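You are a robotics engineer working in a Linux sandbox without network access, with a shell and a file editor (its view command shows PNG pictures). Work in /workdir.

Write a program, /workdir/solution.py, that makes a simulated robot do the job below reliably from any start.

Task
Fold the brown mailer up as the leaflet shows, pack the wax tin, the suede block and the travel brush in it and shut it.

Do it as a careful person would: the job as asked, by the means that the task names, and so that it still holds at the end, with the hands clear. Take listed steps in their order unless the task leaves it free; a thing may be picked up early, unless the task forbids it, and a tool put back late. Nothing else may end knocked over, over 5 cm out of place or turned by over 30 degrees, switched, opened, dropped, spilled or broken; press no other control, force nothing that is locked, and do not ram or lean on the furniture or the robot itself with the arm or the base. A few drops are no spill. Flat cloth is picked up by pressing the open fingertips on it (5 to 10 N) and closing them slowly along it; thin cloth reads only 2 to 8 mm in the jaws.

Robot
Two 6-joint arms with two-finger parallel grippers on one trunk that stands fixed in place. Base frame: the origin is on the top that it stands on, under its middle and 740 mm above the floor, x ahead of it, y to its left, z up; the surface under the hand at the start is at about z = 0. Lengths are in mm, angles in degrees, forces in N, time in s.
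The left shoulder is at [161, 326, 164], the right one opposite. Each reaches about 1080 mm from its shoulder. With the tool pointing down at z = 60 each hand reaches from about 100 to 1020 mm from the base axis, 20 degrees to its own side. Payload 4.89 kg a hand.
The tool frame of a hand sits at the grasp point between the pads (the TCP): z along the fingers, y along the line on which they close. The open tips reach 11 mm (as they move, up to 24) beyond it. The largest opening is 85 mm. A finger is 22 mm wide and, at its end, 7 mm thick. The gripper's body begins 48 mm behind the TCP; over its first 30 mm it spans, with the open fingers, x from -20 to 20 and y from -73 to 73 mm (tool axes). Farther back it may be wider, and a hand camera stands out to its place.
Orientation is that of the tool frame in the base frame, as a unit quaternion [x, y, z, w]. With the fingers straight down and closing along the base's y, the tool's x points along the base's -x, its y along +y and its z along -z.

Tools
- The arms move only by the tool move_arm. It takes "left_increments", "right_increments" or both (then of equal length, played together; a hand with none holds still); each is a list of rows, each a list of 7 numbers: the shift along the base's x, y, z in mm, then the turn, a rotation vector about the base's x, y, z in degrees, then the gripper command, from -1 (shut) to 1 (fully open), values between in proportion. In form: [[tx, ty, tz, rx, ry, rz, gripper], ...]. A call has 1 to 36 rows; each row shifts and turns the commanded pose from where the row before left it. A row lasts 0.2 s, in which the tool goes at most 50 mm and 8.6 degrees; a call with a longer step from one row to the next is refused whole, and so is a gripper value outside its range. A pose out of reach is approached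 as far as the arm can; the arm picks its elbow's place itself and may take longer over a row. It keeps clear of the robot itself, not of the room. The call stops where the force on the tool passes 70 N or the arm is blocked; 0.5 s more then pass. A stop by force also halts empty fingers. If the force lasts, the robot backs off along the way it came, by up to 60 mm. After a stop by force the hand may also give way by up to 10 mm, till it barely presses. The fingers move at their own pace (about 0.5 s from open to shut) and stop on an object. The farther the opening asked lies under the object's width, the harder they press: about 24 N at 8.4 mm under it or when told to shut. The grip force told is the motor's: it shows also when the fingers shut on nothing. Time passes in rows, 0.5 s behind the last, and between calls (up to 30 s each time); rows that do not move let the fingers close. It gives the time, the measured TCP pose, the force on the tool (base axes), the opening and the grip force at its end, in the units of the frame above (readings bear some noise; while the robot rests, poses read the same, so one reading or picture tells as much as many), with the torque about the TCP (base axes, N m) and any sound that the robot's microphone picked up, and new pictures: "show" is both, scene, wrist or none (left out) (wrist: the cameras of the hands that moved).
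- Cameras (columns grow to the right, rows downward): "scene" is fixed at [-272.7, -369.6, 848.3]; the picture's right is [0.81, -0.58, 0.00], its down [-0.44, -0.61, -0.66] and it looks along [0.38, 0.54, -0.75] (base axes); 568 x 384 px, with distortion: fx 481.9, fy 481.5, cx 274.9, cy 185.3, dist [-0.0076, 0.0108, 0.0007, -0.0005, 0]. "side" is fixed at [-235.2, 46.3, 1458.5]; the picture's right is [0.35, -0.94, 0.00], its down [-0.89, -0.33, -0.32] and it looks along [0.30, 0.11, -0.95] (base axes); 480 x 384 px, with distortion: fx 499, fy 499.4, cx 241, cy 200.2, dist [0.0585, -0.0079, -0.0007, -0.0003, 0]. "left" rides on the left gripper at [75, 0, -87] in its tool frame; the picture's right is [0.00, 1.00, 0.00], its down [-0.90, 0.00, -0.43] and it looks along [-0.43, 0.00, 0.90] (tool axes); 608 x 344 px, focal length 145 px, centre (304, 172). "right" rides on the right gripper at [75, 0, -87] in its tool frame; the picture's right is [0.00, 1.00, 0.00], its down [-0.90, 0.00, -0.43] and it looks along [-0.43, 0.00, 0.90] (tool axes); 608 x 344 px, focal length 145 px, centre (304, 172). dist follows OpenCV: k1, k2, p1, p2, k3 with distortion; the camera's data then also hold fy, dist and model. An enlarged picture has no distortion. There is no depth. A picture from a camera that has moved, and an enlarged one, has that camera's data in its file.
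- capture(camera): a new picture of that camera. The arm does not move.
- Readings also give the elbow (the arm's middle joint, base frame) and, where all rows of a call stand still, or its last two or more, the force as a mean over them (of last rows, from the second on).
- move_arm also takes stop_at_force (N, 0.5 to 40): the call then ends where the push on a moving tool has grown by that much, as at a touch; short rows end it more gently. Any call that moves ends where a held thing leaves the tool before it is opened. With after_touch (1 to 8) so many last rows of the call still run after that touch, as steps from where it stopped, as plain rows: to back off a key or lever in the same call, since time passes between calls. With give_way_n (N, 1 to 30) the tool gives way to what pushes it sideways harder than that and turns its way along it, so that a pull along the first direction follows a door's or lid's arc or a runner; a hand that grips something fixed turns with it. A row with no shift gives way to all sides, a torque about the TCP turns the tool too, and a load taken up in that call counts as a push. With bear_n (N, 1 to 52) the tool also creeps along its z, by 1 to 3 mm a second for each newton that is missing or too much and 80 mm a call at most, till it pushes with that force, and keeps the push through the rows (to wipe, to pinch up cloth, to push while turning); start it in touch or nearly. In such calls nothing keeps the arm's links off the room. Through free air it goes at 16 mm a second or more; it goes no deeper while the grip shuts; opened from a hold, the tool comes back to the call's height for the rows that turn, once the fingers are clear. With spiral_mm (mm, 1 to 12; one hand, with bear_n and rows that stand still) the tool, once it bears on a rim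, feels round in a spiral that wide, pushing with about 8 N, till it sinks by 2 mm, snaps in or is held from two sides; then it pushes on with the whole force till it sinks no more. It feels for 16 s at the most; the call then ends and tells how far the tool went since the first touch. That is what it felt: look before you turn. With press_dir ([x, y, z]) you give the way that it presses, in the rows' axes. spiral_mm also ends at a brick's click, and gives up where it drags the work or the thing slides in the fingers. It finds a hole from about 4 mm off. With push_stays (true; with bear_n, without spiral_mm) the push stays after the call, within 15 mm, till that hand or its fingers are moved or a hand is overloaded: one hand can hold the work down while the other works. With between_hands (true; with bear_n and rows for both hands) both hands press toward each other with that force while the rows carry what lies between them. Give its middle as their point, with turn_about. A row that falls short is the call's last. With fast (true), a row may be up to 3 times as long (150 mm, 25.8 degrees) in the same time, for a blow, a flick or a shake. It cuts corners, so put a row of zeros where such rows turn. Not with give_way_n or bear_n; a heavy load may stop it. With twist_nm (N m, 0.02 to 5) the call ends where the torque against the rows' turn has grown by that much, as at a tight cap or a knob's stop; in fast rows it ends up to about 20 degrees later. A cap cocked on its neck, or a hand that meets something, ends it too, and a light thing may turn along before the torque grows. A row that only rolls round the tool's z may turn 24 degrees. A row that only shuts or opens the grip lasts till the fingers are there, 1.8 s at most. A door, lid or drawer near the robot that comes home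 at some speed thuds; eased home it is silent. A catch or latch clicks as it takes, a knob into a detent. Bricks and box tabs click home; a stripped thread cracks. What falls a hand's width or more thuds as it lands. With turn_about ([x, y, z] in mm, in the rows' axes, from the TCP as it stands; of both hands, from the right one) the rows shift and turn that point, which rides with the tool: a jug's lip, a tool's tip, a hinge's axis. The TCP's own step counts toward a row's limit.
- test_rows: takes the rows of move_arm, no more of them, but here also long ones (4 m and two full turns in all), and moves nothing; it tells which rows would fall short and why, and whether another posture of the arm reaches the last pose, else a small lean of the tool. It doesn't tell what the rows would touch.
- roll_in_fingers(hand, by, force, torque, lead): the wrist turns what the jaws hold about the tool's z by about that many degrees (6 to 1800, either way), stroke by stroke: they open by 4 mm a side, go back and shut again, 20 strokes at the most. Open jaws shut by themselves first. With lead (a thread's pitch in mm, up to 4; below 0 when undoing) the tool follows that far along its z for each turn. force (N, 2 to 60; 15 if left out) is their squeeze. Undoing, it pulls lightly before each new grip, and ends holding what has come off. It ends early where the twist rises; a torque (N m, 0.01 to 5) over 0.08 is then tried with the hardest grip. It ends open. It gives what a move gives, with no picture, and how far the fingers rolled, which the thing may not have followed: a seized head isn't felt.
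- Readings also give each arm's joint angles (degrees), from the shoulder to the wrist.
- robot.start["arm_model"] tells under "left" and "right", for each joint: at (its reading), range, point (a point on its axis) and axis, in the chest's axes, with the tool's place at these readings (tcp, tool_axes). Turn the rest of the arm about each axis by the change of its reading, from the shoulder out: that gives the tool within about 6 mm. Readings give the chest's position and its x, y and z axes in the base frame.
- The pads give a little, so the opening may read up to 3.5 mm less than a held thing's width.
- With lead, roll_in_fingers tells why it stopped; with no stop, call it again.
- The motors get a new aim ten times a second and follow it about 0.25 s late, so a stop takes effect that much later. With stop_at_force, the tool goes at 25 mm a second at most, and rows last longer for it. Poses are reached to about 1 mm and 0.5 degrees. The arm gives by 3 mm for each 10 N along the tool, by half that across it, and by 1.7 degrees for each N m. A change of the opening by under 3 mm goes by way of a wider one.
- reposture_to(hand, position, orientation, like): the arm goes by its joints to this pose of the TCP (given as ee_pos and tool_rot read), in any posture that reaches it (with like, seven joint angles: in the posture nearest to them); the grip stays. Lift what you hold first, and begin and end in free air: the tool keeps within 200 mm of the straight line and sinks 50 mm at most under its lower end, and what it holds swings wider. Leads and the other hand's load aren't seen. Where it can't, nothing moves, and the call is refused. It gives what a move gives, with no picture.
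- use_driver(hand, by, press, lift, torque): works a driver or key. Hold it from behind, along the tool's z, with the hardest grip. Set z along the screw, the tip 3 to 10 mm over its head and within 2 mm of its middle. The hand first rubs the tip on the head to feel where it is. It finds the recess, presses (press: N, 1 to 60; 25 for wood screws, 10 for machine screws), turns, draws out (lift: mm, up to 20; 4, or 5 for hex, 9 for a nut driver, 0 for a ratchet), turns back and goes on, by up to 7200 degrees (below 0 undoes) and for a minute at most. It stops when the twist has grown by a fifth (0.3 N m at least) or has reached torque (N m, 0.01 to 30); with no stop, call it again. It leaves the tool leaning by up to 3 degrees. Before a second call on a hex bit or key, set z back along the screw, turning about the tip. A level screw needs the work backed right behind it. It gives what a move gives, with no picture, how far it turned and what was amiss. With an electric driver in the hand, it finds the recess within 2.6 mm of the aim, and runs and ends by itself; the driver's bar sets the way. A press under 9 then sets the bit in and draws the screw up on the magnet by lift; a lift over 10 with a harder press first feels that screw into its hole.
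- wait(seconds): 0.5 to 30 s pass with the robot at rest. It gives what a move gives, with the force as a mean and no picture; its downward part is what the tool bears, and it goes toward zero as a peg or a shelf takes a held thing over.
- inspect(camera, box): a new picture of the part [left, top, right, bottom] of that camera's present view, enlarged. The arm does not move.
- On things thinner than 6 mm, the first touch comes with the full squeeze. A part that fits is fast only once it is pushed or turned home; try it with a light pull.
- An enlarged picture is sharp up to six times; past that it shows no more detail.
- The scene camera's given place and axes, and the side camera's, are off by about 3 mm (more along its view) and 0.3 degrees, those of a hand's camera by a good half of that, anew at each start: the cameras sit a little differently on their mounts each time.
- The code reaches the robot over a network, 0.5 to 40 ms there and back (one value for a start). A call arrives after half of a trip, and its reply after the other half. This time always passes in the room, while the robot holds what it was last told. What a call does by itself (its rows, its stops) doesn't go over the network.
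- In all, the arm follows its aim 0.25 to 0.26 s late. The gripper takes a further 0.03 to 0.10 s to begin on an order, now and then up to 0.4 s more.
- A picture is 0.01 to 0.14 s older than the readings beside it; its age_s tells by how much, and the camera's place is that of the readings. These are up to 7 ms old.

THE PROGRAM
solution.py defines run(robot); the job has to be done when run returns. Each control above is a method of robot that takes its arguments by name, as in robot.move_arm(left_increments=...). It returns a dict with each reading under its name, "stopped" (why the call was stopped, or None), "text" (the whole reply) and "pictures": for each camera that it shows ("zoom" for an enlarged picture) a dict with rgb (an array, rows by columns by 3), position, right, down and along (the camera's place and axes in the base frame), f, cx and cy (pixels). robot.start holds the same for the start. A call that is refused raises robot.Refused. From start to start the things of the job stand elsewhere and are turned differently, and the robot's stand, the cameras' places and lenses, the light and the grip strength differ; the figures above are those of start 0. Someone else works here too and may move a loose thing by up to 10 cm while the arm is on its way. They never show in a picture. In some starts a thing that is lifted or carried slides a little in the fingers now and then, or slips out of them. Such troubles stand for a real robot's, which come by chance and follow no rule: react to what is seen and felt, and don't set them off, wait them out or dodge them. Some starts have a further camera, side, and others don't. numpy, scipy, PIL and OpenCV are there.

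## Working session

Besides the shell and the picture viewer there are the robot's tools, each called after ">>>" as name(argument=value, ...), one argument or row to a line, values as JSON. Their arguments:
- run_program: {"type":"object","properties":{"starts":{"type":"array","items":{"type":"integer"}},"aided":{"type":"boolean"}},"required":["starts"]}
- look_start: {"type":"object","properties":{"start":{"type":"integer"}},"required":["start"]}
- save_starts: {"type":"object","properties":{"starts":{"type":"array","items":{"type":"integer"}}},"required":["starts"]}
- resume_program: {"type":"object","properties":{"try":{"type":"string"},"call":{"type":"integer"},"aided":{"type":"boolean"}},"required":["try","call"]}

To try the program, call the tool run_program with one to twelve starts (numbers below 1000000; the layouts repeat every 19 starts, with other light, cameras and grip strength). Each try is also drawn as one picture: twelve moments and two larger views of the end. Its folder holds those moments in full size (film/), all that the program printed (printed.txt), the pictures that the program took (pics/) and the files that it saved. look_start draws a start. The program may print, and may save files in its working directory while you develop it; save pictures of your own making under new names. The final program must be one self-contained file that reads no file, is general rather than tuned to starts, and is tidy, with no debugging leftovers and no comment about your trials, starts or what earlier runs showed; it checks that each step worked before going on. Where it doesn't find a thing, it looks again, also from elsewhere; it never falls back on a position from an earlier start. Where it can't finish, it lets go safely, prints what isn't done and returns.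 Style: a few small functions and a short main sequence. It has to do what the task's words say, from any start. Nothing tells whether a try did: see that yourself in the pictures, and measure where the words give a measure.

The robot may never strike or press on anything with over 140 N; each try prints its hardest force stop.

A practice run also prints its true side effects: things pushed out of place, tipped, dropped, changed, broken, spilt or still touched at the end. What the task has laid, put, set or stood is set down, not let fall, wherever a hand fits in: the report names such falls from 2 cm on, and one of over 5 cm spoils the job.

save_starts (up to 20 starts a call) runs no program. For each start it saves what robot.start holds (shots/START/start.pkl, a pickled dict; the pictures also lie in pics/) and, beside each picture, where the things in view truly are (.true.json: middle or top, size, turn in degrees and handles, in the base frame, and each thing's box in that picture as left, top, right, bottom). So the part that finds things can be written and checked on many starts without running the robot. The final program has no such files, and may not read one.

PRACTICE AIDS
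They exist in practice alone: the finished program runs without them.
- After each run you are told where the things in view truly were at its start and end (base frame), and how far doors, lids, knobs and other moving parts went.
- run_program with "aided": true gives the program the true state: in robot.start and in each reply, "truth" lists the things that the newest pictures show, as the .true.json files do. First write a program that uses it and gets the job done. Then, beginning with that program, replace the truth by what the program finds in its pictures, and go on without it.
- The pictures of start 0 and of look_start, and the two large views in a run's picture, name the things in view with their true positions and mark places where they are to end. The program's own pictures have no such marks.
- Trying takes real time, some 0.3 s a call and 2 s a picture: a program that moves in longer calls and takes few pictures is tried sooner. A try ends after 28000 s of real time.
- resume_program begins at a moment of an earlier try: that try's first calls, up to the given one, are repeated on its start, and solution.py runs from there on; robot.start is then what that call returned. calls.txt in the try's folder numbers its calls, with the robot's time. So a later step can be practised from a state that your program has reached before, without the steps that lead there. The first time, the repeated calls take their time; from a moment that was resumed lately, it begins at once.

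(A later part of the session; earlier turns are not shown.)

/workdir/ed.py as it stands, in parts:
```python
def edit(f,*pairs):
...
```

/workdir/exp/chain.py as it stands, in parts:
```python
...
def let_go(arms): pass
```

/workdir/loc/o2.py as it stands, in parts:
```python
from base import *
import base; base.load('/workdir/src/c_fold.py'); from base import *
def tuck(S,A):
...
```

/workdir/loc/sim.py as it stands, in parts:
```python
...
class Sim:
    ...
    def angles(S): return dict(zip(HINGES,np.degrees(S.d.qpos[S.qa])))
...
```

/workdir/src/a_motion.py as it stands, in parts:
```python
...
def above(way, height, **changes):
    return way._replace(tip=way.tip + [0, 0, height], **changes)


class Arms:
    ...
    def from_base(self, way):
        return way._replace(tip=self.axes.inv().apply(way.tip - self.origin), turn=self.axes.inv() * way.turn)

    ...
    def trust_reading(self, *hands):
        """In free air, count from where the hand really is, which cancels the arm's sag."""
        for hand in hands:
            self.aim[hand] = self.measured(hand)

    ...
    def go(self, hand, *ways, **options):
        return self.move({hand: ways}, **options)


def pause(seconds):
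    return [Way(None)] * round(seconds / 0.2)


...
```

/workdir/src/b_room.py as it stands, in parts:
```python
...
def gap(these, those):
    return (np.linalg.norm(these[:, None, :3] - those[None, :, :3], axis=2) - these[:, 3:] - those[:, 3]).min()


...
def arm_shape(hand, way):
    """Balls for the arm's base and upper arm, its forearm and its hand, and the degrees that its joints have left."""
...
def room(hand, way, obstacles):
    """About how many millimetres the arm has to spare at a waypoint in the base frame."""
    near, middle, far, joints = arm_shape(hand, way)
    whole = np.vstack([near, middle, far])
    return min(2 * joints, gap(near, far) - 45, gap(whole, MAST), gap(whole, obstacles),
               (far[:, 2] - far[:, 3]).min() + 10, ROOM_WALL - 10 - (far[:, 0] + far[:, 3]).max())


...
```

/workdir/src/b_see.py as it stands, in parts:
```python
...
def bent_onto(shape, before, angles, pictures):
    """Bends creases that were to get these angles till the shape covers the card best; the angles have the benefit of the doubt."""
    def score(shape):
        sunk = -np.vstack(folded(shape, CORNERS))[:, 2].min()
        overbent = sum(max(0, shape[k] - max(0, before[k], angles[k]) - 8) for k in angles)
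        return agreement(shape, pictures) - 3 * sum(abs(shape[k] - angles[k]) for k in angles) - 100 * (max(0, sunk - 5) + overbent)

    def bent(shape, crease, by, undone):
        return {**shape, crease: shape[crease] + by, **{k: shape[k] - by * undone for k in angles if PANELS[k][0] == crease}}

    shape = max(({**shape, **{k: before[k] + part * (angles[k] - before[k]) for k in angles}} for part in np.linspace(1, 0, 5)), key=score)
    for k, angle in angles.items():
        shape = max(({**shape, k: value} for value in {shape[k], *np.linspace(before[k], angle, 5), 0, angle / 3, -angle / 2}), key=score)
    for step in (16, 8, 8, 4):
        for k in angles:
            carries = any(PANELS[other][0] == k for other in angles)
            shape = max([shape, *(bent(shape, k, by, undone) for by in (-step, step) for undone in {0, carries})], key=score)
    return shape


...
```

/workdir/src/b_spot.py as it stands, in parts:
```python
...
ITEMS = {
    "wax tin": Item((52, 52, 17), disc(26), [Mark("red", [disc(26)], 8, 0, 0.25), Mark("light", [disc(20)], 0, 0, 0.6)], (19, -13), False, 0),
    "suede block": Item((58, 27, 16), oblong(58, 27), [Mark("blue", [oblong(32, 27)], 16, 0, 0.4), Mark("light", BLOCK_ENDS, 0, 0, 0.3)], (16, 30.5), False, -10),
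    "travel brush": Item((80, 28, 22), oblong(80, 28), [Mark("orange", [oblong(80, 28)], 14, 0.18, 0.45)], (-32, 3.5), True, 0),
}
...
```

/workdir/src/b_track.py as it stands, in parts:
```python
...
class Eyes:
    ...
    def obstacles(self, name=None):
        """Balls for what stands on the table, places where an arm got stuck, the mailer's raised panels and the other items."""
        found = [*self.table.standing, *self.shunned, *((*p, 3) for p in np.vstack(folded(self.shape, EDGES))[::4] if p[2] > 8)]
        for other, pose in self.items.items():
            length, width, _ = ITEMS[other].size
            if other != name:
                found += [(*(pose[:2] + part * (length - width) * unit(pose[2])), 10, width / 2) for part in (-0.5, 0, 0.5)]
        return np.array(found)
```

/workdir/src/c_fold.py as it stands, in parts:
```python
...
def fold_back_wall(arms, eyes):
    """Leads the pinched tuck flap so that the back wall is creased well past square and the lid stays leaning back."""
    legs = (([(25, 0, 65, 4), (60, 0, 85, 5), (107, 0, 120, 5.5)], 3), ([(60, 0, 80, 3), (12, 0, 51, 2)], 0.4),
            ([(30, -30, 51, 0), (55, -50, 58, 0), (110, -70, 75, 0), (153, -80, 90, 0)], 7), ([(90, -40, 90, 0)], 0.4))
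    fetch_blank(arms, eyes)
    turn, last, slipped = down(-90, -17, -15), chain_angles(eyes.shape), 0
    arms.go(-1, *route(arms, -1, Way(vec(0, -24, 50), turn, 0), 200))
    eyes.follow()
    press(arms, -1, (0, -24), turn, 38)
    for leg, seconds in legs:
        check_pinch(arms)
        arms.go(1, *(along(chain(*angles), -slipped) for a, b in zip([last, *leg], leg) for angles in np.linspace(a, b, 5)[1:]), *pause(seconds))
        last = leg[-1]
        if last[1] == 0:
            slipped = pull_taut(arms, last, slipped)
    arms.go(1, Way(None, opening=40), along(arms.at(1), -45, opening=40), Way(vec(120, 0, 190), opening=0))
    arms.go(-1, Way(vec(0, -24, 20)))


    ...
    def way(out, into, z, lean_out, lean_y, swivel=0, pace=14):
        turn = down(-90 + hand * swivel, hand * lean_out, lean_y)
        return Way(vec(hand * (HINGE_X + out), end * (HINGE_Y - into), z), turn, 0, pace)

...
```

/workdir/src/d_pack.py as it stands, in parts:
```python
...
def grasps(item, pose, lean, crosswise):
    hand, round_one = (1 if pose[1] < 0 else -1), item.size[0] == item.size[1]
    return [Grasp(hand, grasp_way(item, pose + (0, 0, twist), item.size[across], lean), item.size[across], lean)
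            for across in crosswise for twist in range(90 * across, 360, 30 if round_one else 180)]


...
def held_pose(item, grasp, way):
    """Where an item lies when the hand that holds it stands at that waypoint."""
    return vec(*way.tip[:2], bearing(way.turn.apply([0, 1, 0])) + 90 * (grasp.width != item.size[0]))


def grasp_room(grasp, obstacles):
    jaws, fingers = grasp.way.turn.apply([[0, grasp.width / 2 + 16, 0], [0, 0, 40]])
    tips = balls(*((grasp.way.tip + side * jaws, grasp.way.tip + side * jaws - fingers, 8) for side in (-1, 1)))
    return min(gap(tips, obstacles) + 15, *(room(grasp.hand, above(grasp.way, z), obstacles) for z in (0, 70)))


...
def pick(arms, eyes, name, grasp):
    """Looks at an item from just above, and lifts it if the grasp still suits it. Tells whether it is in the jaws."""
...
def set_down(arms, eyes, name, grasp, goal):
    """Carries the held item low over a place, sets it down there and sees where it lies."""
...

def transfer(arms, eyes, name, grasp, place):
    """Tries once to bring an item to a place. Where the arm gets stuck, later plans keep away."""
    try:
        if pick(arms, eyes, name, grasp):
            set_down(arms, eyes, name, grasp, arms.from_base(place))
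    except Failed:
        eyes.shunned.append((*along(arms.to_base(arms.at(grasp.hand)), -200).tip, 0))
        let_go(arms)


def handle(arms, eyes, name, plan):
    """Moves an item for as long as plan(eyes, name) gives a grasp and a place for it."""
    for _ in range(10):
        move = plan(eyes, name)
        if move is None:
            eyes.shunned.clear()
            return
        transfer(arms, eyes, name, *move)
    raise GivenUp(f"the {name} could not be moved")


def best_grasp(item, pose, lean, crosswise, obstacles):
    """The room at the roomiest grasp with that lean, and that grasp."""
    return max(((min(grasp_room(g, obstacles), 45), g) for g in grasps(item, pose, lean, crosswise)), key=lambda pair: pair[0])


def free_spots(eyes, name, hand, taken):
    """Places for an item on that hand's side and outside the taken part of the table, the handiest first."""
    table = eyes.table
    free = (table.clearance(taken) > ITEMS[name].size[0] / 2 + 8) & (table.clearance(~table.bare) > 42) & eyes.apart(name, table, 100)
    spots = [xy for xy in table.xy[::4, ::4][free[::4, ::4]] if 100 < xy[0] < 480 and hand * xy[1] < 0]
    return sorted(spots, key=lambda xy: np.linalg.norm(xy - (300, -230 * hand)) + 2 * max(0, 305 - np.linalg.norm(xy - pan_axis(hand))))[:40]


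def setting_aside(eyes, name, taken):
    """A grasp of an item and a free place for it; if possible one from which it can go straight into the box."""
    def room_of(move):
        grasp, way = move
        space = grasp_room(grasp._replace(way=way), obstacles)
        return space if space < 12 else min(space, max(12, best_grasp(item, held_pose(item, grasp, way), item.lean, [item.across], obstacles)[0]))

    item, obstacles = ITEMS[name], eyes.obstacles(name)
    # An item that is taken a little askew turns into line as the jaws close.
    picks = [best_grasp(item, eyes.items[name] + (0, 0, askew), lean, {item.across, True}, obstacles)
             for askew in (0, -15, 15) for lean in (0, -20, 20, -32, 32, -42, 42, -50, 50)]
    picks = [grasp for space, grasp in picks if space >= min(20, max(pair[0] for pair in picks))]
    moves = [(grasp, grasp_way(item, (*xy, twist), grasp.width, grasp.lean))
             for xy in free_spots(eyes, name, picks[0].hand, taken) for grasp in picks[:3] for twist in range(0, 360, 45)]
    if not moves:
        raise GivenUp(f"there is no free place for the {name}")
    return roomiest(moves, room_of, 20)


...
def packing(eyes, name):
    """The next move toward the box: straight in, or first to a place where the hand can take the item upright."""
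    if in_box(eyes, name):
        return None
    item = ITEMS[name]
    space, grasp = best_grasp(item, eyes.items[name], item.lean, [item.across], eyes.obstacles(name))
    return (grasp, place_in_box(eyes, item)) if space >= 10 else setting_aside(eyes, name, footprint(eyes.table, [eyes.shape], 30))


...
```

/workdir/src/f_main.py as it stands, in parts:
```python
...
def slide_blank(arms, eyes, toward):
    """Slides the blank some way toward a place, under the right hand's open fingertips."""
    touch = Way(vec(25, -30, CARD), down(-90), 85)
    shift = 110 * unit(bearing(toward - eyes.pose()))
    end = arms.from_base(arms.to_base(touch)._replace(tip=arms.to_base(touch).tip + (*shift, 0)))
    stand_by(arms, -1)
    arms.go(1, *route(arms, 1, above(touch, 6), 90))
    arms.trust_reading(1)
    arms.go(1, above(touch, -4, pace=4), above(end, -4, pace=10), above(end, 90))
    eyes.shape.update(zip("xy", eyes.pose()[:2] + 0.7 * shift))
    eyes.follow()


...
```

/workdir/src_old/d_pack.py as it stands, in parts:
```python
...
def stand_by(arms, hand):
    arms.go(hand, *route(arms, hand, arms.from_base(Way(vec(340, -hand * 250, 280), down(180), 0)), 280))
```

```bash
cd /workdir && python3 - <<'EOF'
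from ed import edit
edit('c_fold.py',("""            ([(30, -30, 51, 0), (55, -50, 58, 0), (110, -70, 75, 0), (153, -80, 90, 0)], 7), ([(90, -40, 90, 0)], 0.4))""",
"""            ([(30, -30, 51, 0), (37, -42, 51, 0), (45, -54, 51, 0)], 0.6), ([(110, -70, 75, 0), (153, -80, 90, 0)], 7), ([(90, -40, 90, 0)], 0.4))"""),
('''    """Leads the pinched tuck flap so that the back wall is creased well past square and the lid stays leaning back."""''',
'''    """Leads the pinched tuck flap so that the back wall is creased well past square and the lid stays leaning back.
    Pushed together near the table, a chain whose back wall has been up once buckles upward."""'''))
edit('f_main.py',("""    arms.go(1, above(touch, -4, pace=4), above(end, -4, pace=10), above(end, 90))
""","""    arms.go(1, touch._replace(pace=3))
    arms.go(1, *pause(0.6), end._replace(pace=5), bear_n=8)
    arms.trust_reading(1)
    arms.go(1, above(end, 90))
"""))
edit('b_see.py',("""    shape = max(({**shape, **{k: before[k] + part * (angles[k] - before[k]) for k in angles}} for part in np.linspace(1, 0, 5)), key=score)
""","""    starts = [{k: before[k] + part * (angles[k] - before[k]) for k in angles} for part in np.linspace(1, 0, 5)]
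    shape = max(({**shape, **start} for start in (*starts, dict.fromkeys(angles, 0))), key=score)
"""))
edit('d_pack.py',
("""    return min(gap(tips, obstacles) + 15, *(room(grasp.hand, above(grasp.way, z), obstacles) for z in (0, 70)))""",
"""    return min(gap(tips, obstacles) + 15, gap(tips, arm_shape(grasp.hand, grasp.way)[0]) - 36,
               *(room(grasp.hand, above(grasp.way, z), obstacles) for z in (0, 70)))"""),
(("def transfer(","def handle("),'''def transfer(arms, eyes, name, grasp, place):
    """Tries once to bring an item to a place. If the arm gets stuck, later plans shun that grasp."""
    try:
        if pick(arms, eyes, name, grasp):
            set_down(arms, eyes, name, grasp, arms.from_base(place))
    except Failed:
        eyes.shunned.append(grasp.way.turn)
        let_go(arms)
        with suppress(Failed):
            stand_by(arms, grasp.hand)


'''),
(("def best_grasp(","def free_spots("),'''def best_grasp(eyes, name, pose, lean, crosswise):
    """The room at the roomiest grasp with that lean, and that grasp."""
    def room_of(grasp):
        return min(grasp_room(grasp, obstacles), 45) - 100 * any((grasp.way.turn * turn.inv()).magnitude() < 0.6 for turn in eyes.shunned)

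    obstacles = eyes.obstacles(name)
    return max(((room_of(grasp), grasp) for grasp in grasps(ITEMS[name], pose, lean, crosswise)), key=lambda pair: pair[0])


'''),
("best_grasp(item, held_pose(item, grasp, way), item.lean, [item.across], obstacles)","best_grasp(eyes, name, held_pose(item, grasp, way), item.lean, [item.across])"),
("best_grasp(item, eyes.items[name] + (0, 0, askew), lean, {item.across, True}, obstacles)","best_grasp(eyes, name, eyes.items[name] + (0, 0, askew), lean, {item.across, True})"),
("best_grasp(item, eyes.items[name], item.lean, [item.across], eyes.obstacles(name))","best_grasp(eyes, name, eyes.items[name], item.lean, [item.across])"))
edit('b_track.py',("*self.table.standing, *self.shunned, ","*self.table.standing, "),("what stands on the table, places where an arm got stuck, the mailer's","what stands on the table, the mailer's"))
EOF
./b.sh; cd vis; python3 dry.py all none | cut -c1-220
```

```text
0 z[70  2 17  2  9  0] t528 c8 tin0/23>340,-280 block-20/57>360,260 brush0/90>440,-240 tin0/48 block-10/29 brush0/80  ! 
1 z[53  7 29  1  9  0] t531 c9 block-42/30>341,281 brush-20/35>340,-300 tin50/29>259,-199 tin0/35 block-10/27 brush0/45  ! 
2 z[73 12 23  4 18  0] t531 c11 brush0/31>340,-300 tin-32/29>380,-199 tin0/24 block-32/42>301,221 block-10/42 brush0/45  ! 
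3 z[94  3 16  2  8  0] t539 c7 block20/56>341,261 brush0/60>340,-300 tin-32/37>279,-199 tin0/31 block-10/43 brush0/45  ! 
4 z[110   3  17   2   8   0] t548 c10 tin0/75>340,-280 block-20/29>280,360 brush-20/20>440,-240 tin0/48 block-10/15 brush0/80  ! 
5 z[60  3 17  1 11  0] t527 c7 tin0/47>340,-280 block-20/28>380,300 brush0/90>440,-240 tin0/48 block-10/28 brush0/80  ! 
6 z[75  8 24  0  0  0] t535 c6 tin0/62>340,-280 tin0/48 block50/29>302,242 block-10/41 brush-32/39>300,-240 brush0/31  ! 
7 z[100   6  19   3  15  40] t559 c15 tin-20/54>340,-279 block-42/30>361,519 brush-20/23>440,-240 tin0/49 block-10/35 brush0/80  ! 
8 z[95 10 10  3 20  0] t524 c12 tin-32/32>420,-239 block0/81>320,260 tin0/71 block-10/23 brush0/48  ! 
9 z[115  18  29   0   0   0] t549 c10 tin-20/67>340,-279 brush-32/45>440,-240 tin0/49 block-32/4>240,240 block-10/17 brush0/80  ! 
10 z[92  3 29  0  0  0] t537 c10 tin-20/47>340,-279 tin0/49 block-42/11>260,240 block-10/27 brush20/32>300,-240 brush0/31  ! 
11 z[199   3  30   0   0   0] t636 c11 brush-20/28>260,340 tin-32/22>259,179 tin0/48 block-20/26>259,-219 block-10/25 brush-20/48>260,200 brush0/32  ! 
12 z[61 12 32  1  4 62] t549 c17 block-20/25>281,619 brush0/43>340,-300 tin-32/38>279,-199 tin0/31 block-10/28 brush0/45  ! 
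13 z[100  14  22   0   0   0] t544 c6 tin0/51>360,-320 block-20/47>300,281 brush32/30>460,-260 tin0/51 block-10/25 brush0/90  ! 
14 z[87 12 28  0 10  0] t611 c16 block-20/27>260,-640 tin-32/25>259,179 tin0/48 block-10/43 brush50/39>260,200 brush0/32  ! 
15 z[126   5  24   1  11   0] t612 c18 tin0/81>260,640 brush-20/32>260,340 tin0/35 block20/32>240,-200 block-10/27 brush-20/48>260,200 brush0/32  ! 
16 z[191  22  30   0   3  10] t707 c16 tin-20/39>220,320 block50/12>220,-640 brush50/34>220,440 tin-20/33>219,180 tin0/28 block-10/29 brush-32/26>220,180 brush0/28  ! 
17 z[77  3 37  0  0  0] t515 c7 tin-42/26>279,-199 tin0/31 block-10/13 brush0/25  ! 
18 z[95  3 26  0  0  0] t540 c10 brush0/90>340,-300 tin-32/41>279,-199 tin0/31 block-42/29>260,240 block-10/13 brush0/45  ! 
```

```bash
cd /workdir && ls && wc -l src/*.py && cat b.sh && ls runs 2>/dev/null | tail -5
```

```text
__pycache__
b.sh
ed.py
exp
geo.py
lg.sh
loc
pics
rect.py
runs
s2.pk
shots
sm.py
solution.py
src
src_old
start0
v
v.png
v1.png
v2.png
vis
  200 src/a_motion.py
  108 src/b_room.py
  201 src/b_see.py
   89 src/b_spot.py
  133 src/b_track.py
  331 src/c_fold.py
  202 src/d_pack.py
  100 src/e_close.py
  153 src/f_main.py
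 1517 total
#!/bin/bash
cd /workdir; cat src/[a-y]_*.py exp/dbg.py "$@" > solution.py; python3 -m py_compile solution.py
040_start145
040_start147
040_start149
041_start117
041_start131
```

```bash
cd /workdir && cat src/a_motion.py src/b_room.py
```

```text
import re
import numpy as np
import cv2
from collections import namedtuple
from contextlib import suppress
from scipy.ndimage import maximum_filter1d
from scipy.spatial.transform import Rotation

HANDS = {-1: "left", 1: "right"}
PAN_X, PAN_Y, ROOM_WALL = 60.0, 420.0, 700.0
CARD = 1.5


class Failed(Exception):
    """A step that went wrong and may be tried again."""


class GivenUp(Exception):
    """The job cannot be finished."""


def vec(*values):
    return np.array(values, float)


def unit(degrees):
    return vec(np.cos(np.radians(degrees)), np.sin(np.radians(degrees)))


def wrap(degrees, period=360):
    return (degrees + period / 2) % period - period / 2


def spin(x=0.0, y=0.0, z=0.0):
    return Rotation.from_rotvec(np.radians([x, y, z]))


def tip_reach(opening):
    """How far the fingertips stand beyond the tool's centre point."""
    return np.sqrt(57.5 ** 2 - (opening / 2 - 5.5) ** 2) - 33.1


def down(camera, lean_x=0.0, lean_y=0.0):
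    """Fingers down, the camera toward that bearing, the wrist leaning toward +x and +y."""
    return spin(y=lean_x) * spin(x=-lean_y) * spin(z=camera) * spin(x=180)


def bearing(v):
    return np.degrees(np.arctan2(v[1], v[0]))


def pan_axis(hand):
    return vec(PAN_X, -hand * PAN_Y)


def stretch(hand, wrist):
    """The bearing in which that arm stretches to have its wrist there. The hand's camera cannot swing through it."""
    reach = wrist[:2] - pan_axis(hand)
    return bearing(reach) - hand * np.degrees(np.arcsin(min(1, 133.3 / np.linalg.norm(reach))))


# A waypoint: the point between the fingertips, the tool's turn, the opening, and mm per row to get there.
Way = namedtuple("Way", "tip turn opening pace", defaults=(None, None, 45.0))


def along(way, distance, **changes):
    """The waypoint moved along its own fingers."""
    return way._replace(tip=way.tip + way.turn.apply([0, 0, distance]), **changes)


def level_with(way, z):
    return way._replace(tip=vec(*way.tip[:2], z))


def above(way, height, **changes):
    return way._replace(tip=way.tip + [0, 0, height], **changes)


class Arms:
    """Moves the hands (-1 left, 1 right) along waypoints given in a frame on the table."""

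    def __init__(self, robot):
        self.robot, self.reading = robot, robot.start
        self.origin, self.axes, self.standing = vec(0, 0, 0), spin(), []
        self.opening = {h: float(np.clip(self.read(h, "opening"), 0, 85)) for h in HANDS}
        self.aim = {h: self.measured(h) for h in HANDS}

    def read(self, hand, name):
        return np.array(self.reading[f"{HANDS[hand]}_{name}"], float)

    def measured(self, hand):
        return self.read(hand, "ee_pos"), Rotation.from_quat(self.read(hand, "tool_rot"))

    def set_frame(self, x, y, yaw):
        self.origin, self.axes = vec(x, y, self.origin[2]), spin(z=yaw)

    def force(self, hand):
        return self.axes.inv().apply(self.read(hand, "ft_force"))

    def heard(self, sound):
        return sound in self.reading["text"]

    def stretch_way(self, hand):
        """The level direction in which that arm stretches out."""
        return self.axes.inv().apply([*unit(stretch(hand, self.aim[hand][0])), 0])[:2]

    def to_base(self, way):
        return way._replace(tip=self.origin + self.axes.apply(way.tip), turn=self.axes * way.turn)

    def from_base(self, way):
        return way._replace(tip=self.axes.inv().apply(way.tip - self.origin), turn=self.axes.inv() * way.turn)

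    def local(self, pose, opening):
        tip = pose[0] + pose[1].apply([0, 0, tip_reach(opening)])
        return self.from_base(Way(tip, pose[1], opening))

    def at(self, hand):
        return self.local(self.aim[hand], self.opening[hand])

    def felt(self, hand):
        return self.local(self.measured(hand), float(np.clip(self.read(hand, "opening"), 0, 85)))

    def trust_reading(self, *hands):
        """In free air, count from where the hand really is, which cancels the arm's sag."""
        for hand in hands:
            self.aim[hand] = self.measured(hand)

    def poses(self, hand, ways):
        """One tool pose and opening for each row along the waypoints."""
        here, out = self.at(hand), []
        for way in ways:
            if way.tip is None and way.opening is not None:
                way = along(here, tip_reach(way.opening) - tip_reach(here.opening), opening=way.opening)
            way = Way(*(old if new is None else new for old, new in zip(here, way)))
            shift, turn = np.subtract(way.tip, here.tip), (way.turn * here.turn.inv()).as_rotvec()
            sweep = np.degrees(np.linalg.norm(turn))
            count = max(np.linalg.norm(shift) / way.pace, sweep / min(8.0, way.pace), 1.0)
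            for part in np.linspace(0, 1, int(np.ceil(count - 1e-6)) + 1)[1:]:
                opening = here.opening + part * (way.opening - here.opening)
                tip, tool, *_ = eased(hand, self.to_base(Way(here.tip + part * shift, Rotation.from_rotvec(part * turn) * here.turn)))
                out.append((tip - tool.apply([0, 0, tip_reach(opening)]), tool, opening))
            here = way
        return out

    def move(self, paths, **options):
        """Plays each hand's waypoints together. Where something slips from the fingers it goes on; the caller checks its grip."""
        plans = {h: self.poses(h, ways) for h, ways in paths.items()}
        resting = {h: [(*self.aim[h], self.opening[h])] for h in HANDS if h not in plans}
        first, length, stops = 0, max(map(len, plans.values())), 0
        while first < length:
            steps = range(first, min(first + 36, length))
            rows = {f"{HANDS[h]}_increments": [self.row(h, *plan[min(i, len(plan) - 1)]) for i in steps] for h, plan in plans.items()}
            self.reading = self.robot.move_arm(**rows, **options)
            stop = self.reading["stopped"] or "out of reach" * ("out of reach" in self.reading["text"])
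            if not stop:
                first += 36
                continue
            stops, row = stops + 1, re.search(r"row (\d+)", stop)
            first += int(row.group(1)) - 1 if row else 0
            self.opening.update({h: plan[min(first, len(plan) - 1)][2] for h, plan in plans.items()})
            self.trust_reading(*HANDS)
            if "stop_at_force" in options:
                return
            if stops > 3 or "left the tool" not in stop:
                raise Failed(stop)
            plans.update(resting)

    def row(self, hand, place, tool, opening):
        """The next row for move_arm, shortened to what a row may do."""
        shift, turn = place - self.aim[hand][0], np.degrees((tool * self.aim[hand][1].inv()).as_rotvec())
        part = min(1.0, 49.9 / (np.linalg.norm(shift) + 1e-9), 8.55 / (np.linalg.norm(turn) + 1e-9))
        self.aim[hand], self.opening[hand] = (self.aim[hand][0] + part * shift, spin(*part * turn) * self.aim[hand][1]), opening
        return [float(v) for v in (*part * shift, *part * turn, np.clip(opening / 42.5 - 1, -1, 1))]

    def go(self, hand, *ways, **options):
        return self.move({hand: ways}, **options)


def pause(seconds):
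    return [Way(None)] * round(seconds / 0.2)


def rise(arms, height, *hands):
    """Lifts the hands straight up, if they are lower than that."""
    arms.move({h: [Way(vec(*arms.at(h).tip[:2], max(height, arms.at(h).tip[2])))] for h in hands})


def let_go(arms):
    """Sets down or frees whatever the hands hold, and lifts them off the work. The lower one, which may pin it, goes last."""
    for hand in sorted(HANDS, key=lambda h: -arms.at(h).tip[2]):
        width = float(arms.read(hand, "opening"))
        with suppress(Failed):
            if width > 1 and arms.read(hand, "finger_force") > 2:
                if width > 12:
                    arms.go(hand, Way(arms.at(hand).tip * [1, 1, 0], pace=5), stop_at_force=5)
                arms.go(hand, Way(None, opening=min(85, max(36, width + 12))), *pause(0.4))
            if arms.at(hand).tip[2] < 100:
                arms.go(hand, along(arms.at(hand), -45, pace=15))
        with suppress(Failed):
            rise(arms, 130, hand)


def balls(*rods):
    """Rows of x, y, z and radius that fill these rods, each given by its ends and radius."""
    return np.vstack([np.linspace([*a, r], [*b, r], 2 + int(np.linalg.norm(np.subtract(a, b)) / 30)) for a, b, r in rods])


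def gap(these, those):
    return (np.linalg.norm(these[:, None, :3] - those[None, :, :3], axis=2) - these[:, 3:] - those[:, 3]).min()


MAST = balls(((0, 0, 0), (0, 0, 30), 48), ((-60, 0, 75), (35, 0, 75), 25), ((10, 0, 80), (-110, 0, 850), 20))


def arm_shape(hand, way):
    """Balls for the arm's base and upper arm, its forearm and its hand, and the degrees that its joints have left."""
    mirror = vec(1, hand, 1, 1)
    tip, (camera, jaws, fingers) = way.tip * mirror[:3], way.turn.apply(np.eye(3)) * mirror[:3]
    wrist, shoulder = tip - 266 * fingers, vec(*pan_axis(1), 163)
    ahead, side = vec(*unit(stretch(1, wrist)), 0), vec(*unit(stretch(1, wrist) + 90), 0)
    outer = np.cross(fingers, side) / np.linalg.norm(np.cross(fingers, side))
    knee = wrist - 100 * outer - 127 * side
    span = vec((knee - shoulder) @ ahead, knee[2] - 163)
    length = np.clip(np.linalg.norm(span), 40, 816)
    lift = unit(bearing(span) + np.degrees(np.arccos((425 ** 2 + length ** 2 - 392 ** 2) / (850 * length))))
    elbow = shoulder + 425 * (lift[0] * ahead + [0, 0, lift[1]])
    near = balls((shoulder - [0, 0, 143], shoulder, 62), (shoulder + 58 * side, shoulder + 158 * side, 60), (shoulder + 138 * side, elbow + 138 * side, 50))
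    middle = balls((elbow + 20 * side, elbow + 150 * side, 57), (elbow + 7 * side, knee, 38))
    far = balls((knee - 20 * side, knee + 110 * side, 41), (wrist - 110 * outer, wrist - 10 * outer, 41), (wrist - 22 * fingers, tip - 114 * fingers, 41),
                (tip - 134 * fingers + 40 * camera, tip - 123 * fingers + 81 * camera, 24), (tip - 90 * fingers - 55 * jaws, tip - 90 * fingers + 55 * jaws, 20))
    twist = abs(bearing([-camera @ outer, camera @ np.cross(fingers, outer)]))
    return near * mirror, middle * mirror, far * mirror, min(175 - twist, (length - 118) / 2, (810 - length) / 2)


def room(hand, way, obstacles):
    """About how many millimetres the arm has to spare at a waypoint in the base frame."""
    near, middle, far, joints = arm_shape(hand, way)
    whole = np.vstack([near, middle, far])
    return min(2 * joints, gap(near, far) - 45, gap(whole, MAST), gap(whole, obstacles),
               (far[:, 2] - far[:, 3]).min() + 10, ROOM_WALL - 10 - (far[:, 0] + far[:, 3]).max())


def roomiest(options, room_of, enough):
    """The first option that has room enough, else the one with the most."""
    tried = []
    for option in options:
        tried.append((room_of(option), option))
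        if tried[-1][0] >= enough:
            break
    return max(tried, key=lambda pair: pair[0])[1]


def eased(hand, way):
    """The waypoint in the base frame, its wrist leaning outward a little if the arm would otherwise meet its own shoulder."""
    def spare(way):
        near, _, far, _ = arm_shape(hand, way)
        if (far[:, 0] + far[:, 3]).max() > ROOM_WALL:
            raise Failed("the arm would meet the wall")
        return gap(near, far) - 45

    axis = unit(bearing((way.tip - way.turn.apply([0, 0, 266]))[:2] - pan_axis(hand)) + 90)
    return roomiest((way._replace(turn=spin(*lean * axis) * way.turn) for lean in range(13)), spare, 2)


def polar_path(hand, here, goal, height, wider):
    """Waypoints in the base frame, at one height, round the arm's own base and the way that the wrist can turn."""
    def polar(way):
        fingers, reach = way.turn.apply([0, 0, 1]), way.tip[:2] - pan_axis(hand)
        lean = vec(fingers[1], -fingers[0], 0) * np.degrees(np.arccos(min(1, -fingers[2]))) / (np.hypot(*fingers[:2]) + 1e-9)
        twist = bearing((spin(*-lean) * way.turn).apply([1, 0, 0])) - stretch(hand, way.tip - 266 * fingers)
        return vec(np.linalg.norm(reach), (hand * bearing(reach) + 120) % 360 - 120, twist % 360, *lean)

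    start, end, ways = polar(here), polar(goal), []
    steps = int(np.abs((end - start) / [45, 2600 / max(start[0], end[0]), 7.5, 7.5, 7.5, 7.5]).max()) + 1
    for part in np.linspace(0, 1, steps + 1)[1:]:
        radius, angle, twist, *lean = start + part * (end - start)
        tip = vec(*pan_axis(hand) + (radius + wider * np.sin(np.pi * part)) * unit(hand * angle), height)
        ways.append(Way(tip, spin(*lean) * down(twist + stretch(hand, tip + spin(*lean).apply([0, 0, 266]))), goal.opening))
    return ways


# Balls round the fingertips, for the fingers and what they may hold.
LOAD = np.array([(0, 0, 30, 40), *((*30 * unit(a), 0, 10) for a in range(0, 360, 60))])


def route(arms, hand, goal, height, things=(), skim=None):
    """Waypoints to the goal at that height, or higher or wider where the other arm, the leaflet or those things are in the way.
    Told a lower height to skim at, they keep as near to it as there is room, and end over the goal."""
    def room_on(ways):
        return min(min(gap(LOAD + (*way.tip, 0), obstacles), room(hand, way, obstacles)) for way in ways)

    here, obstacles = arms.at(hand), np.vstack([*arm_shape(-hand, arms.to_base(arms.at(-hand)))[:3], *arms.standing, *things])
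    path = roomiest((polar_path(hand, arms.to_base(here), arms.to_base(goal), height + higher, wider)
                     for higher in (0, 50, 110, 180) for wider in (0, 50, -50, 100, -100, -150)), room_on, 10)
    if skim:
        lows = [roomiest((level_with(way, z) for z in np.arange(skim, way.tip[2], 8)), lambda low: room_on([low]), min(10, room_on([way]) - 2)).tip[2] for way in path]
        path = [level_with(way, z)._replace(pace=35) for way, z in zip(path, maximum_filter1d(lows, 3))]
    return [level_with(here, max(path[0].tip[2], here.tip[2])), *map(arms.from_base, path), *[goal] * (not skim)]


def standing_by(arms, hand):
    return arms.from_base(Way(vec(340, -hand * 250, 280), down(180), 0))


def stand_by(arms, hand):
    goal = standing_by(arms, hand)
    if np.linalg.norm(goal.tip - arms.at(hand).tip) > 20:
        arms.go(hand, *route(arms, hand, goal, 280))
```

```bash
cd /workdir && cat src/b_see.py src/b_spot.py
```

```text
def both_halves(*outline):
    return [*outline, *((-x, y) for x, y in outline[::-1])]


def blank_panels():
    """Each panel's parent, a point and the direction of its crease, and its outline on the flat blank."""
    ear = [(83.5, 51.5), (125, 51.5), (128.5, 55), (128.5, 93), (103, 107.5), (83.5, 109)]
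    wing = [(77.5, 112.5), (90, 116), (100, 121), (110, 128), (120, 138), (131.5, 152), (131.5, 181.5), (77.5, 200)]
    corner = [vec(52, 239.5) + 22 * unit(a) for a in range(0, 91, 15)]
    notch = [vec(0, -110) + 10.5 * unit(a) for a in (0, 30, 60)]
    panels = {"floor": (None, (0, 0), (1, 0), both_halves((85.8, -48.7), (85.8, 48.7))),
              "front": ("floor", (0, -48.7), (-1, 0), both_halves((83.5, -48.7), (83.5, -110), *notch, (0, -99.5))),
              "back": ("floor", (0, 48.7), (1, 0), both_halves((83.5, 48.7), (83.5, 110.4))),
              "lid": ("back", (0, 110.4), (1, 0), both_halves((77.5, 110.4), (77.5, 205.3))),
              "tuck": ("lid", (0, 205.3), (1, 0), both_halves((74, 205.3), *corner))}
    for hand, side in HANDS.items():
        for name, parent, outline in (("front ear", "front", np.multiply(ear, (1, -1))), ("back ear", "back", ear), ("wing", "lid", wing),
                                      ("wall", "floor", [(85.8, -49), (147.8, -49), (147.8, 49), (85.8, 49)]),
                                      ("rim", f"{side} wall", [(147.8, -47), (152.3, -47), (152.3, 47), (147.8, 47)]),
                                      ("inner", f"{side} rim", [(152.3, -46.5), (213.3, -43.3), (213.3, 43.3), (152.3, 46.5)])):
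            panels[f"{side} {name}"] = (parent, (hand * outline[0][0], 0), (0, -hand), np.multiply(outline, (hand, 1)))
    return panels


PANELS = blank_panels()
CREASES = list(PANELS)[1:]


def edge_pairs(outline):
    """Points every few millimetres round an outline, each followed by one a little farther on."""
    points = []
    for a, b in zip(np.array(outline), np.roll(outline, -1, 0)):
        count = int(np.linalg.norm(b - a) / 6)
        points += [a + (b - a) * (k + 0.5 + step) / count for k in range(count) for step in (0, 0.1)]
    return points


CORNERS = [np.array([(*p, 0, 1) for p in panel[3]]) for panel in PANELS.values()]
EDGES = [np.array([(*p, 0, 1) for p in edge_pairs(panel[3])]) for panel in PANELS.values()]


def folded(shape, points):
    """Each panel's points in the base frame, for a shape that gives x, y, yaw and the creases' angles."""
    frames = {}
    for name, (parent, point, axis, _) in PANELS.items():
        frame = np.eye(4)
        if parent:
            frame[:3, :3] = cv2.Rodrigues(np.radians(shape[name]) * vec(*axis, 0))[0]
            frame[:3, 3] = vec(*point, 0) - frame[:3, :2] @ point
        else:
            frame[:3, :3], frame[:3, 3] = cv2.Rodrigues(np.radians([0, 0, shape["yaw"]]))[0], (shape["x"], shape["y"], CARD / 2)
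        frames[name] = frames.get(parent, np.eye(4)) @ frame
    return [p @ frame[:3].T for p, frame in zip(points, frames.values())]


def flat(x, y, yaw):
    return {"x": x, "y": y, "yaw": yaw, **dict.fromkeys(CREASES, 0.0)}


def camera_axes(picture):
    return np.array([picture["right"], picture["down"], picture["along"]])


def in_view(picture, points):
    return (points - picture["position"]) @ camera_axes(picture).T


def pixels(picture, seen):
    return seen[..., :2] / np.maximum(seen[..., 2:], 1) * picture["f"] + (picture["cx"] - 0.5, picture["cy"] - 0.5)


def sample(image, where):
    return cv2.remap(image, where.astype(np.float32), None, cv2.INTER_LINEAR, borderValue=0)


def ramp(values, low, high):
    return np.clip((values - low) / (high - low), 0, 1).astype(np.float32)


# Edges of the open gripper in its own camera's view, in the tool frame: two ends, and a step toward the background.
GRIPPER_EDGES = (((-10.4, 42.6, 5), (-10.4, 42.6, -25), (0, -0.9, 0)), ((11.6, 43.6, 8.1), (11.6, 48, 8.1), (0, 0, 0.9)),
                 ((12.6, 8, -49.4), (12.6, 12, -49.4), (0, 0, 0.45)))


def mount_error(picture, place, turn):
    """How far a hand's camera sits off its given place, along its own axes, from where it sees the dark gripper."""
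    errors = np.mgrid[-4:4:25j, -4:4:25j, -7:7:43j].reshape(3, -1).T
    green, contrast = cv2.GaussianBlur(picture["rgb"][..., 1].astype(np.float32), (0, 0), 0.8), 0
    for side in (-1, 1):
        points = np.vstack([(np.linspace(a, b, 5) + np.multiply(step, side)) * (1, y, 1) for a, b, step in GRIPPER_EDGES for y in (-1, 1)])
        contrast += side * sample(green, pixels(picture, in_view(picture, place + turn.apply(points)) - errors[:, None])).sum(axis=1)
    return errors[np.argmax(contrast - (errors ** 2).sum(axis=1))]


TABLE_TINT = (-18, 17)


def tints(picture):
    """How warm, how yellow and how bright each pixel is. The first two are ratios of the channels, which shade hardly changes."""
    r, g, b = 100 * np.log(cv2.GaussianBlur(picture["rgb"].astype(np.float32), (0, 0), 0.8) + 8).transpose(2, 0, 1)
    return np.dstack([r - g, g - b, g])


def colour_cast(picture):
    """How far a camera's tints are off, judged by the green table top between the arms."""
    top = sample(tints(picture), pixels(picture, in_view(picture, np.mgrid[0:260:5, -340:340:5, :1][..., 0].T)))
    return np.float32([*np.median(top[(top[..., 0] < -4) & (top[..., 2] > 410)], axis=0)[:2] - TABLE_TINT, 0])


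def tinted(picture, cast):
    """Adds colour maps to a picture."""
    warm, yellow, g = (tints(picture) - cast).transpose(2, 0, 1)
    brown = np.clip((yellow + 0.5 * warm - 24) / 12, -1, 1)
    card = brown * np.where(brown > 0, ramp(yellow, 14, 24), np.maximum(ramp(-warm, 2, 8) * ramp(g, 350, 390), ramp(g, 460, 485)))
    green = -warm * ramp(yellow + 0.4 * warm, -2, 4) * ramp(g, 385, 400)
    table = ramp(green / np.median(np.append(green[green > 6], 20)), 0.3, 0.5)
    return {**picture, "card": card, "table": table, "thing": 1 - table, "red": ramp(warm - yellow, 8, 35),
            "blue": ramp(-yellow, 15, 40), "orange": ramp(warm + yellow + (g + warm - 480) / 5, 35, 95), "light": (g + warm) / 100}


def silhouette(picture, outlines):
    mask = np.zeros(picture["rgb"].shape[:2], np.uint8)
    for outline in outlines:
        seen, kept = in_view(picture, outline), []
        for a, b in zip(seen, np.roll(seen, -1, 0)):
            kept += [a] * int(a[2] > 8) + [a + (b - a) * (8 - a[2]) / (b[2] - a[2] + 1e-9)] * int((a[2] > 8) != (b[2] > 8))
        if kept:
            cv2.fillPoly(mask, [np.int32(8 * pixels(picture, np.array(kept)))], 1, shift=3)
    return mask


def agreement(shape, pictures):
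    """Card pixels under a shape speak for it. Others speak more strongly against it, as other things are brown too."""
    outlines = folded(shape, CORNERS)
    covered = np.concatenate([p["card"][silhouette(p, outlines) > 0] for p in pictures])
    return float(np.minimum(covered, 3 * covered).sum())


def edge_errors(picture, shape, points, reach):
    """How many mm the card's outline lies off the model's, at the points where that shows; and how each change moves them."""
    seen, mask = in_view(picture, points), silhouette(picture, folded(shape, CORNERS))
    place, scale = pixels(picture, seen[:, ::2]), seen[0, ::2, 2] / picture["f"]
    normal = (pixels(picture, seen[0, 1::2]) - place[0]) @ [[0, 1], [-1, 0]]
    normal /= np.linalg.norm(normal, axis=1, keepdims=True) + 1e-9
    inside = sample(mask, place[0, :, None] + normal[:, None] * vec(-2.5, 2.5)[:, None]).astype(int) @ (1, -1)
    normal *= inside[:, None]
    steps = np.arange(-reach - 4, reach + 5)
    profile = sample(picture["card"], place[0, :, None] + normal[:, None] * steps[:, None])
    smooth = cv2.blur(profile, (3, 1))
    clear = np.minimum(smooth[:, 1:-7], -smooth[:, 7:-1])
    best = np.argmax(clear - 0.3 * (steps[4:-4] / reach) ** 2, axis=1)
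    window = np.take_along_axis(profile, best[:, None] + np.arange(9), axis=1)
    offset = best - reach - 4.5 + ramp(window, -0.3, 0.3).sum(axis=1)
    good = (clear.max(axis=1) > 0.4) & (seen[0, ::2, 2] > 25)
    moves = np.einsum("pni,ni->np", place[1:] - place[0], normal)
    return (offset * scale - CARD / 2)[good], (moves * scale[:, None])[good]


def fitted(guess, doubts, pictures):
    """The shape near the guess whose outline best meets the pictures; doubts tells what may be off, and how far."""
    shape, spread = dict(guess), vec(*doubts.values())
    for reach, near in ((30, 12), (20, 8), (14, 5), (10, 3), (8, 2), (6, 1.5), (6, 1.5)):
        points = np.array([np.vstack(folded(s, EDGES)) for s in (shape, *({**shape, k: shape[k] + 0.1} for k in doubts))])
        errors, moves = map(np.concatenate, zip(*(edge_errors(p, shape, points, reach) for p in pictures)))
        moves, strayed, step = 10 * moves, vec(*(shape[k] - guess[k] for k in doubts)), np.zeros(len(doubts))
        for _ in range(4):
            weighted = moves.T / (1 + ((errors - moves @ step) / near) ** 2) ** 2 / (2 * near) ** 2
            step = np.linalg.solve(weighted @ moves + np.diag(spread ** -2), weighted @ errors - strayed / spread ** 2)
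        shape.update({k: shape[k] + change for k, change in zip(doubts, step)})
    return shape, errors


def bent_onto(shape, before, angles, pictures):
    """Bends creases that were to get these angles till the shape covers the card best; the angles have the benefit of the doubt."""
    def score(shape):
        sunk = -np.vstack(folded(shape, CORNERS))[:, 2].min()
        overbent = sum(max(0, shape[k] - max(0, before[k], angles[k]) - 8) for k in angles)
        return agreement(shape, pictures) - 3 * sum(abs(shape[k] - angles[k]) for k in angles) - 100 * (max(0, sunk - 5) + overbent)

    def bent(shape, crease, by, undone):
        return {**shape, crease: shape[crease] + by, **{k: shape[k] - by * undone for k in angles if PANELS[k][0] == crease}}

    starts = [{k: before[k] + part * (angles[k] - before[k]) for k in angles} for part in np.linspace(1, 0, 5)]
    shape = max(({**shape, **start} for start in (*starts, dict.fromkeys(angles, 0))), key=score)
    for k, angle in angles.items():
        shape = max(({**shape, k: value} for value in {shape[k], *np.linspace(before[k], angle, 5), 0, angle / 3, -angle / 2}), key=score)
    for step in (16, 8, 8, 4):
        for k in angles:
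            carries = any(PANELS[other][0] == k for other in angles)
            shape = max([shape, *(bent(shape, k, by, undone) for by in (-step, step) for undone in {0, carries})], key=score)
    return shape


def shifted_onto(shape, pictures):
    """Slides and turns a shape till it covers the card in the pictures best."""
    for step in (40, 40, 25, 25, 15, 15, 8, 8, 4):
        for key, size in (("x", step), ("y", step), ("yaw", step / 4)):
            shape = max(({**shape, key: shape[key] + way * size} for way in (0, -1, 1)), key=lambda s: agreement(s, pictures))
    return shape


def oblong(length, width, middle=0.0):
    return np.array(both_halves((length / 2, -width / 2), (length / 2, width / 2))) + (middle, 0)


def disc(radius):
    return np.array([radius * unit(a) for a in range(0, 360, 15)])


# A mark on an item: its colour map, its outlines on the top, how far it runs down the sides,
# the contrast that other things reach too, and by how much the mark usually exceeds that.
Mark = namedtuple("Mark", "colour outlines depth stray usual")
# An item, with its place in the box, whether it lies across the box there, and the lean of the hand that packs it.
Item = namedtuple("Item", "size outline marks place across lean")
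BLOCK_ENDS = [oblong(13, 27, x) for x in (-22.5, 22.5)]
ITEMS = {
    "wax tin": Item((52, 52, 17), disc(26), [Mark("red", [disc(26)], 8, 0, 0.25), Mark("light", [disc(20)], 0, 0, 0.6)], (19, -13), False, 0),
    "suede block": Item((58, 27, 16), oblong(58, 27), [Mark("blue", [oblong(32, 27)], 16, 0, 0.4), Mark("light", BLOCK_ENDS, 0, 0, 0.3)], (16, 30.5), False, -10),
    "travel brush": Item((80, 28, 22), oblong(80, 28), [Mark("orange", [oblong(80, 28)], 14, 0.18, 0.45)], (-32, 3.5), True, 0),
}


class Area:
    """A rectangle of the table, cut into square cells."""

    def __init__(self, low, high, cell):
        self.cell = cell
        self.xy = np.dstack(np.meshgrid(np.arange(low[0], high[0], cell), np.arange(low[1], high[1], cell)))

    def seen(self, picture, colour, z):
        """One of a picture's colour maps as it would look from straight above, for things at that height."""
        return sample(picture[colour], pixels(picture, in_view(picture, np.insert(self.xy, 2, z, axis=2))))

    def distance(self, point):
        return np.linalg.norm(self.xy - point[:2], axis=2)

    def clearance(self, mask):
        """Each cell's distance to the nearest marked one."""
        return np.minimum(cv2.distanceTransform(np.uint8(mask == 0), cv2.DIST_L2, 5), 1000) * self.cell

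    def marked(self, outlines):
        mask = np.zeros(self.xy.shape[:2], np.uint8)
        for outline in outlines:
            cv2.fillPoly(mask, [np.int32(8 * (outline[:, :2] - self.xy[0, 0]) / self.cell)], 1, shift=3)
        return mask


def placed(outline, x, y, yaw):
    return outline[:, :2] @ [unit(yaw), unit(yaw + 90)] + (x, y)


def stencil(outlines, cell, beside=(), spared=()):
    """A filter for the contrast of outlines with their surroundings. What is beside them counts as part, unless it is spared."""
    half = cell * np.ceil((np.abs(np.vstack([*outlines, *beside, *spared])).max() + 12) / cell)
    square = Area((-half, -half), (half + cell / 2,) * 2, cell)
    inside = square.marked(outlines) | square.marked(beside) & ~square.marked(spared)
    around = (square.clearance(inside) <= 5 + cell) & (inside == 0)
    return np.float32(inside / inside.sum() - around / around.sum())


def best_match(area, yaws, score):
    """The highest of score(yaw) over the area, and its x, y and yaw."""
    peaks = [(cv2.minMaxLoc(score(yaw)), yaw) for yaw in yaws]
    (_, value, _, (column, row)), yaw = max(peaks, key=lambda peak: peak[0][1])
    return value, vec(*area.xy[row, column], yaw)


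def spot_blank(pictures):
    area, outlines = Area((-250, -600), (650, 600), 5), folded(flat(0, 0, 0), CORNERS)
    card = sum(area.seen(p, "card", CARD) for p in pictures) / len(pictures)
    return best_match(area, range(0, 360, 4), lambda yaw: cv2.filter2D(card, -1, stencil([placed(o, 0, 0, yaw) for o in outlines], area.cell)))


def spot_item(item, pictures, area, allowed, yaws, near=None):
    """How clearly the pictures show that item in an area, and where. Told a place near it, it also reckons with its sides."""
    top, eye = item.size[2], pictures[0]["position"]

    def contrast(seen, yaw, outlines, depth):
        outlines = [placed(o, 0, 0, yaw) for o in outlines]
        sides = [] if near is None else [o + (eye[:2] - near[:2] - o) * d / (eye[2] - top + d) for o in outlines for d in np.linspace(0, depth, 6)]
        return cv2.filter2D(seen, -1, stencil(outlines, area.cell, sides, [placed(item.outline, 0, 0, yaw)]))

    def score(yaw):
        marks = [(contrast(seen, yaw, outlines, depth) - stray) / usual for seen, (_, outlines, depth, stray, usual) in zip(maps, item.marks)]
        return np.maximum(marks, 0).prod(axis=0) ** (1 / len(marks)) * allowed

    maps = [sum(area.seen(p, mark.colour, top) for p in pictures) / len(pictures) for mark in item.marks]
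    return best_match(area, [0] if item.size[0] == item.size[1] else yaws, score)
```

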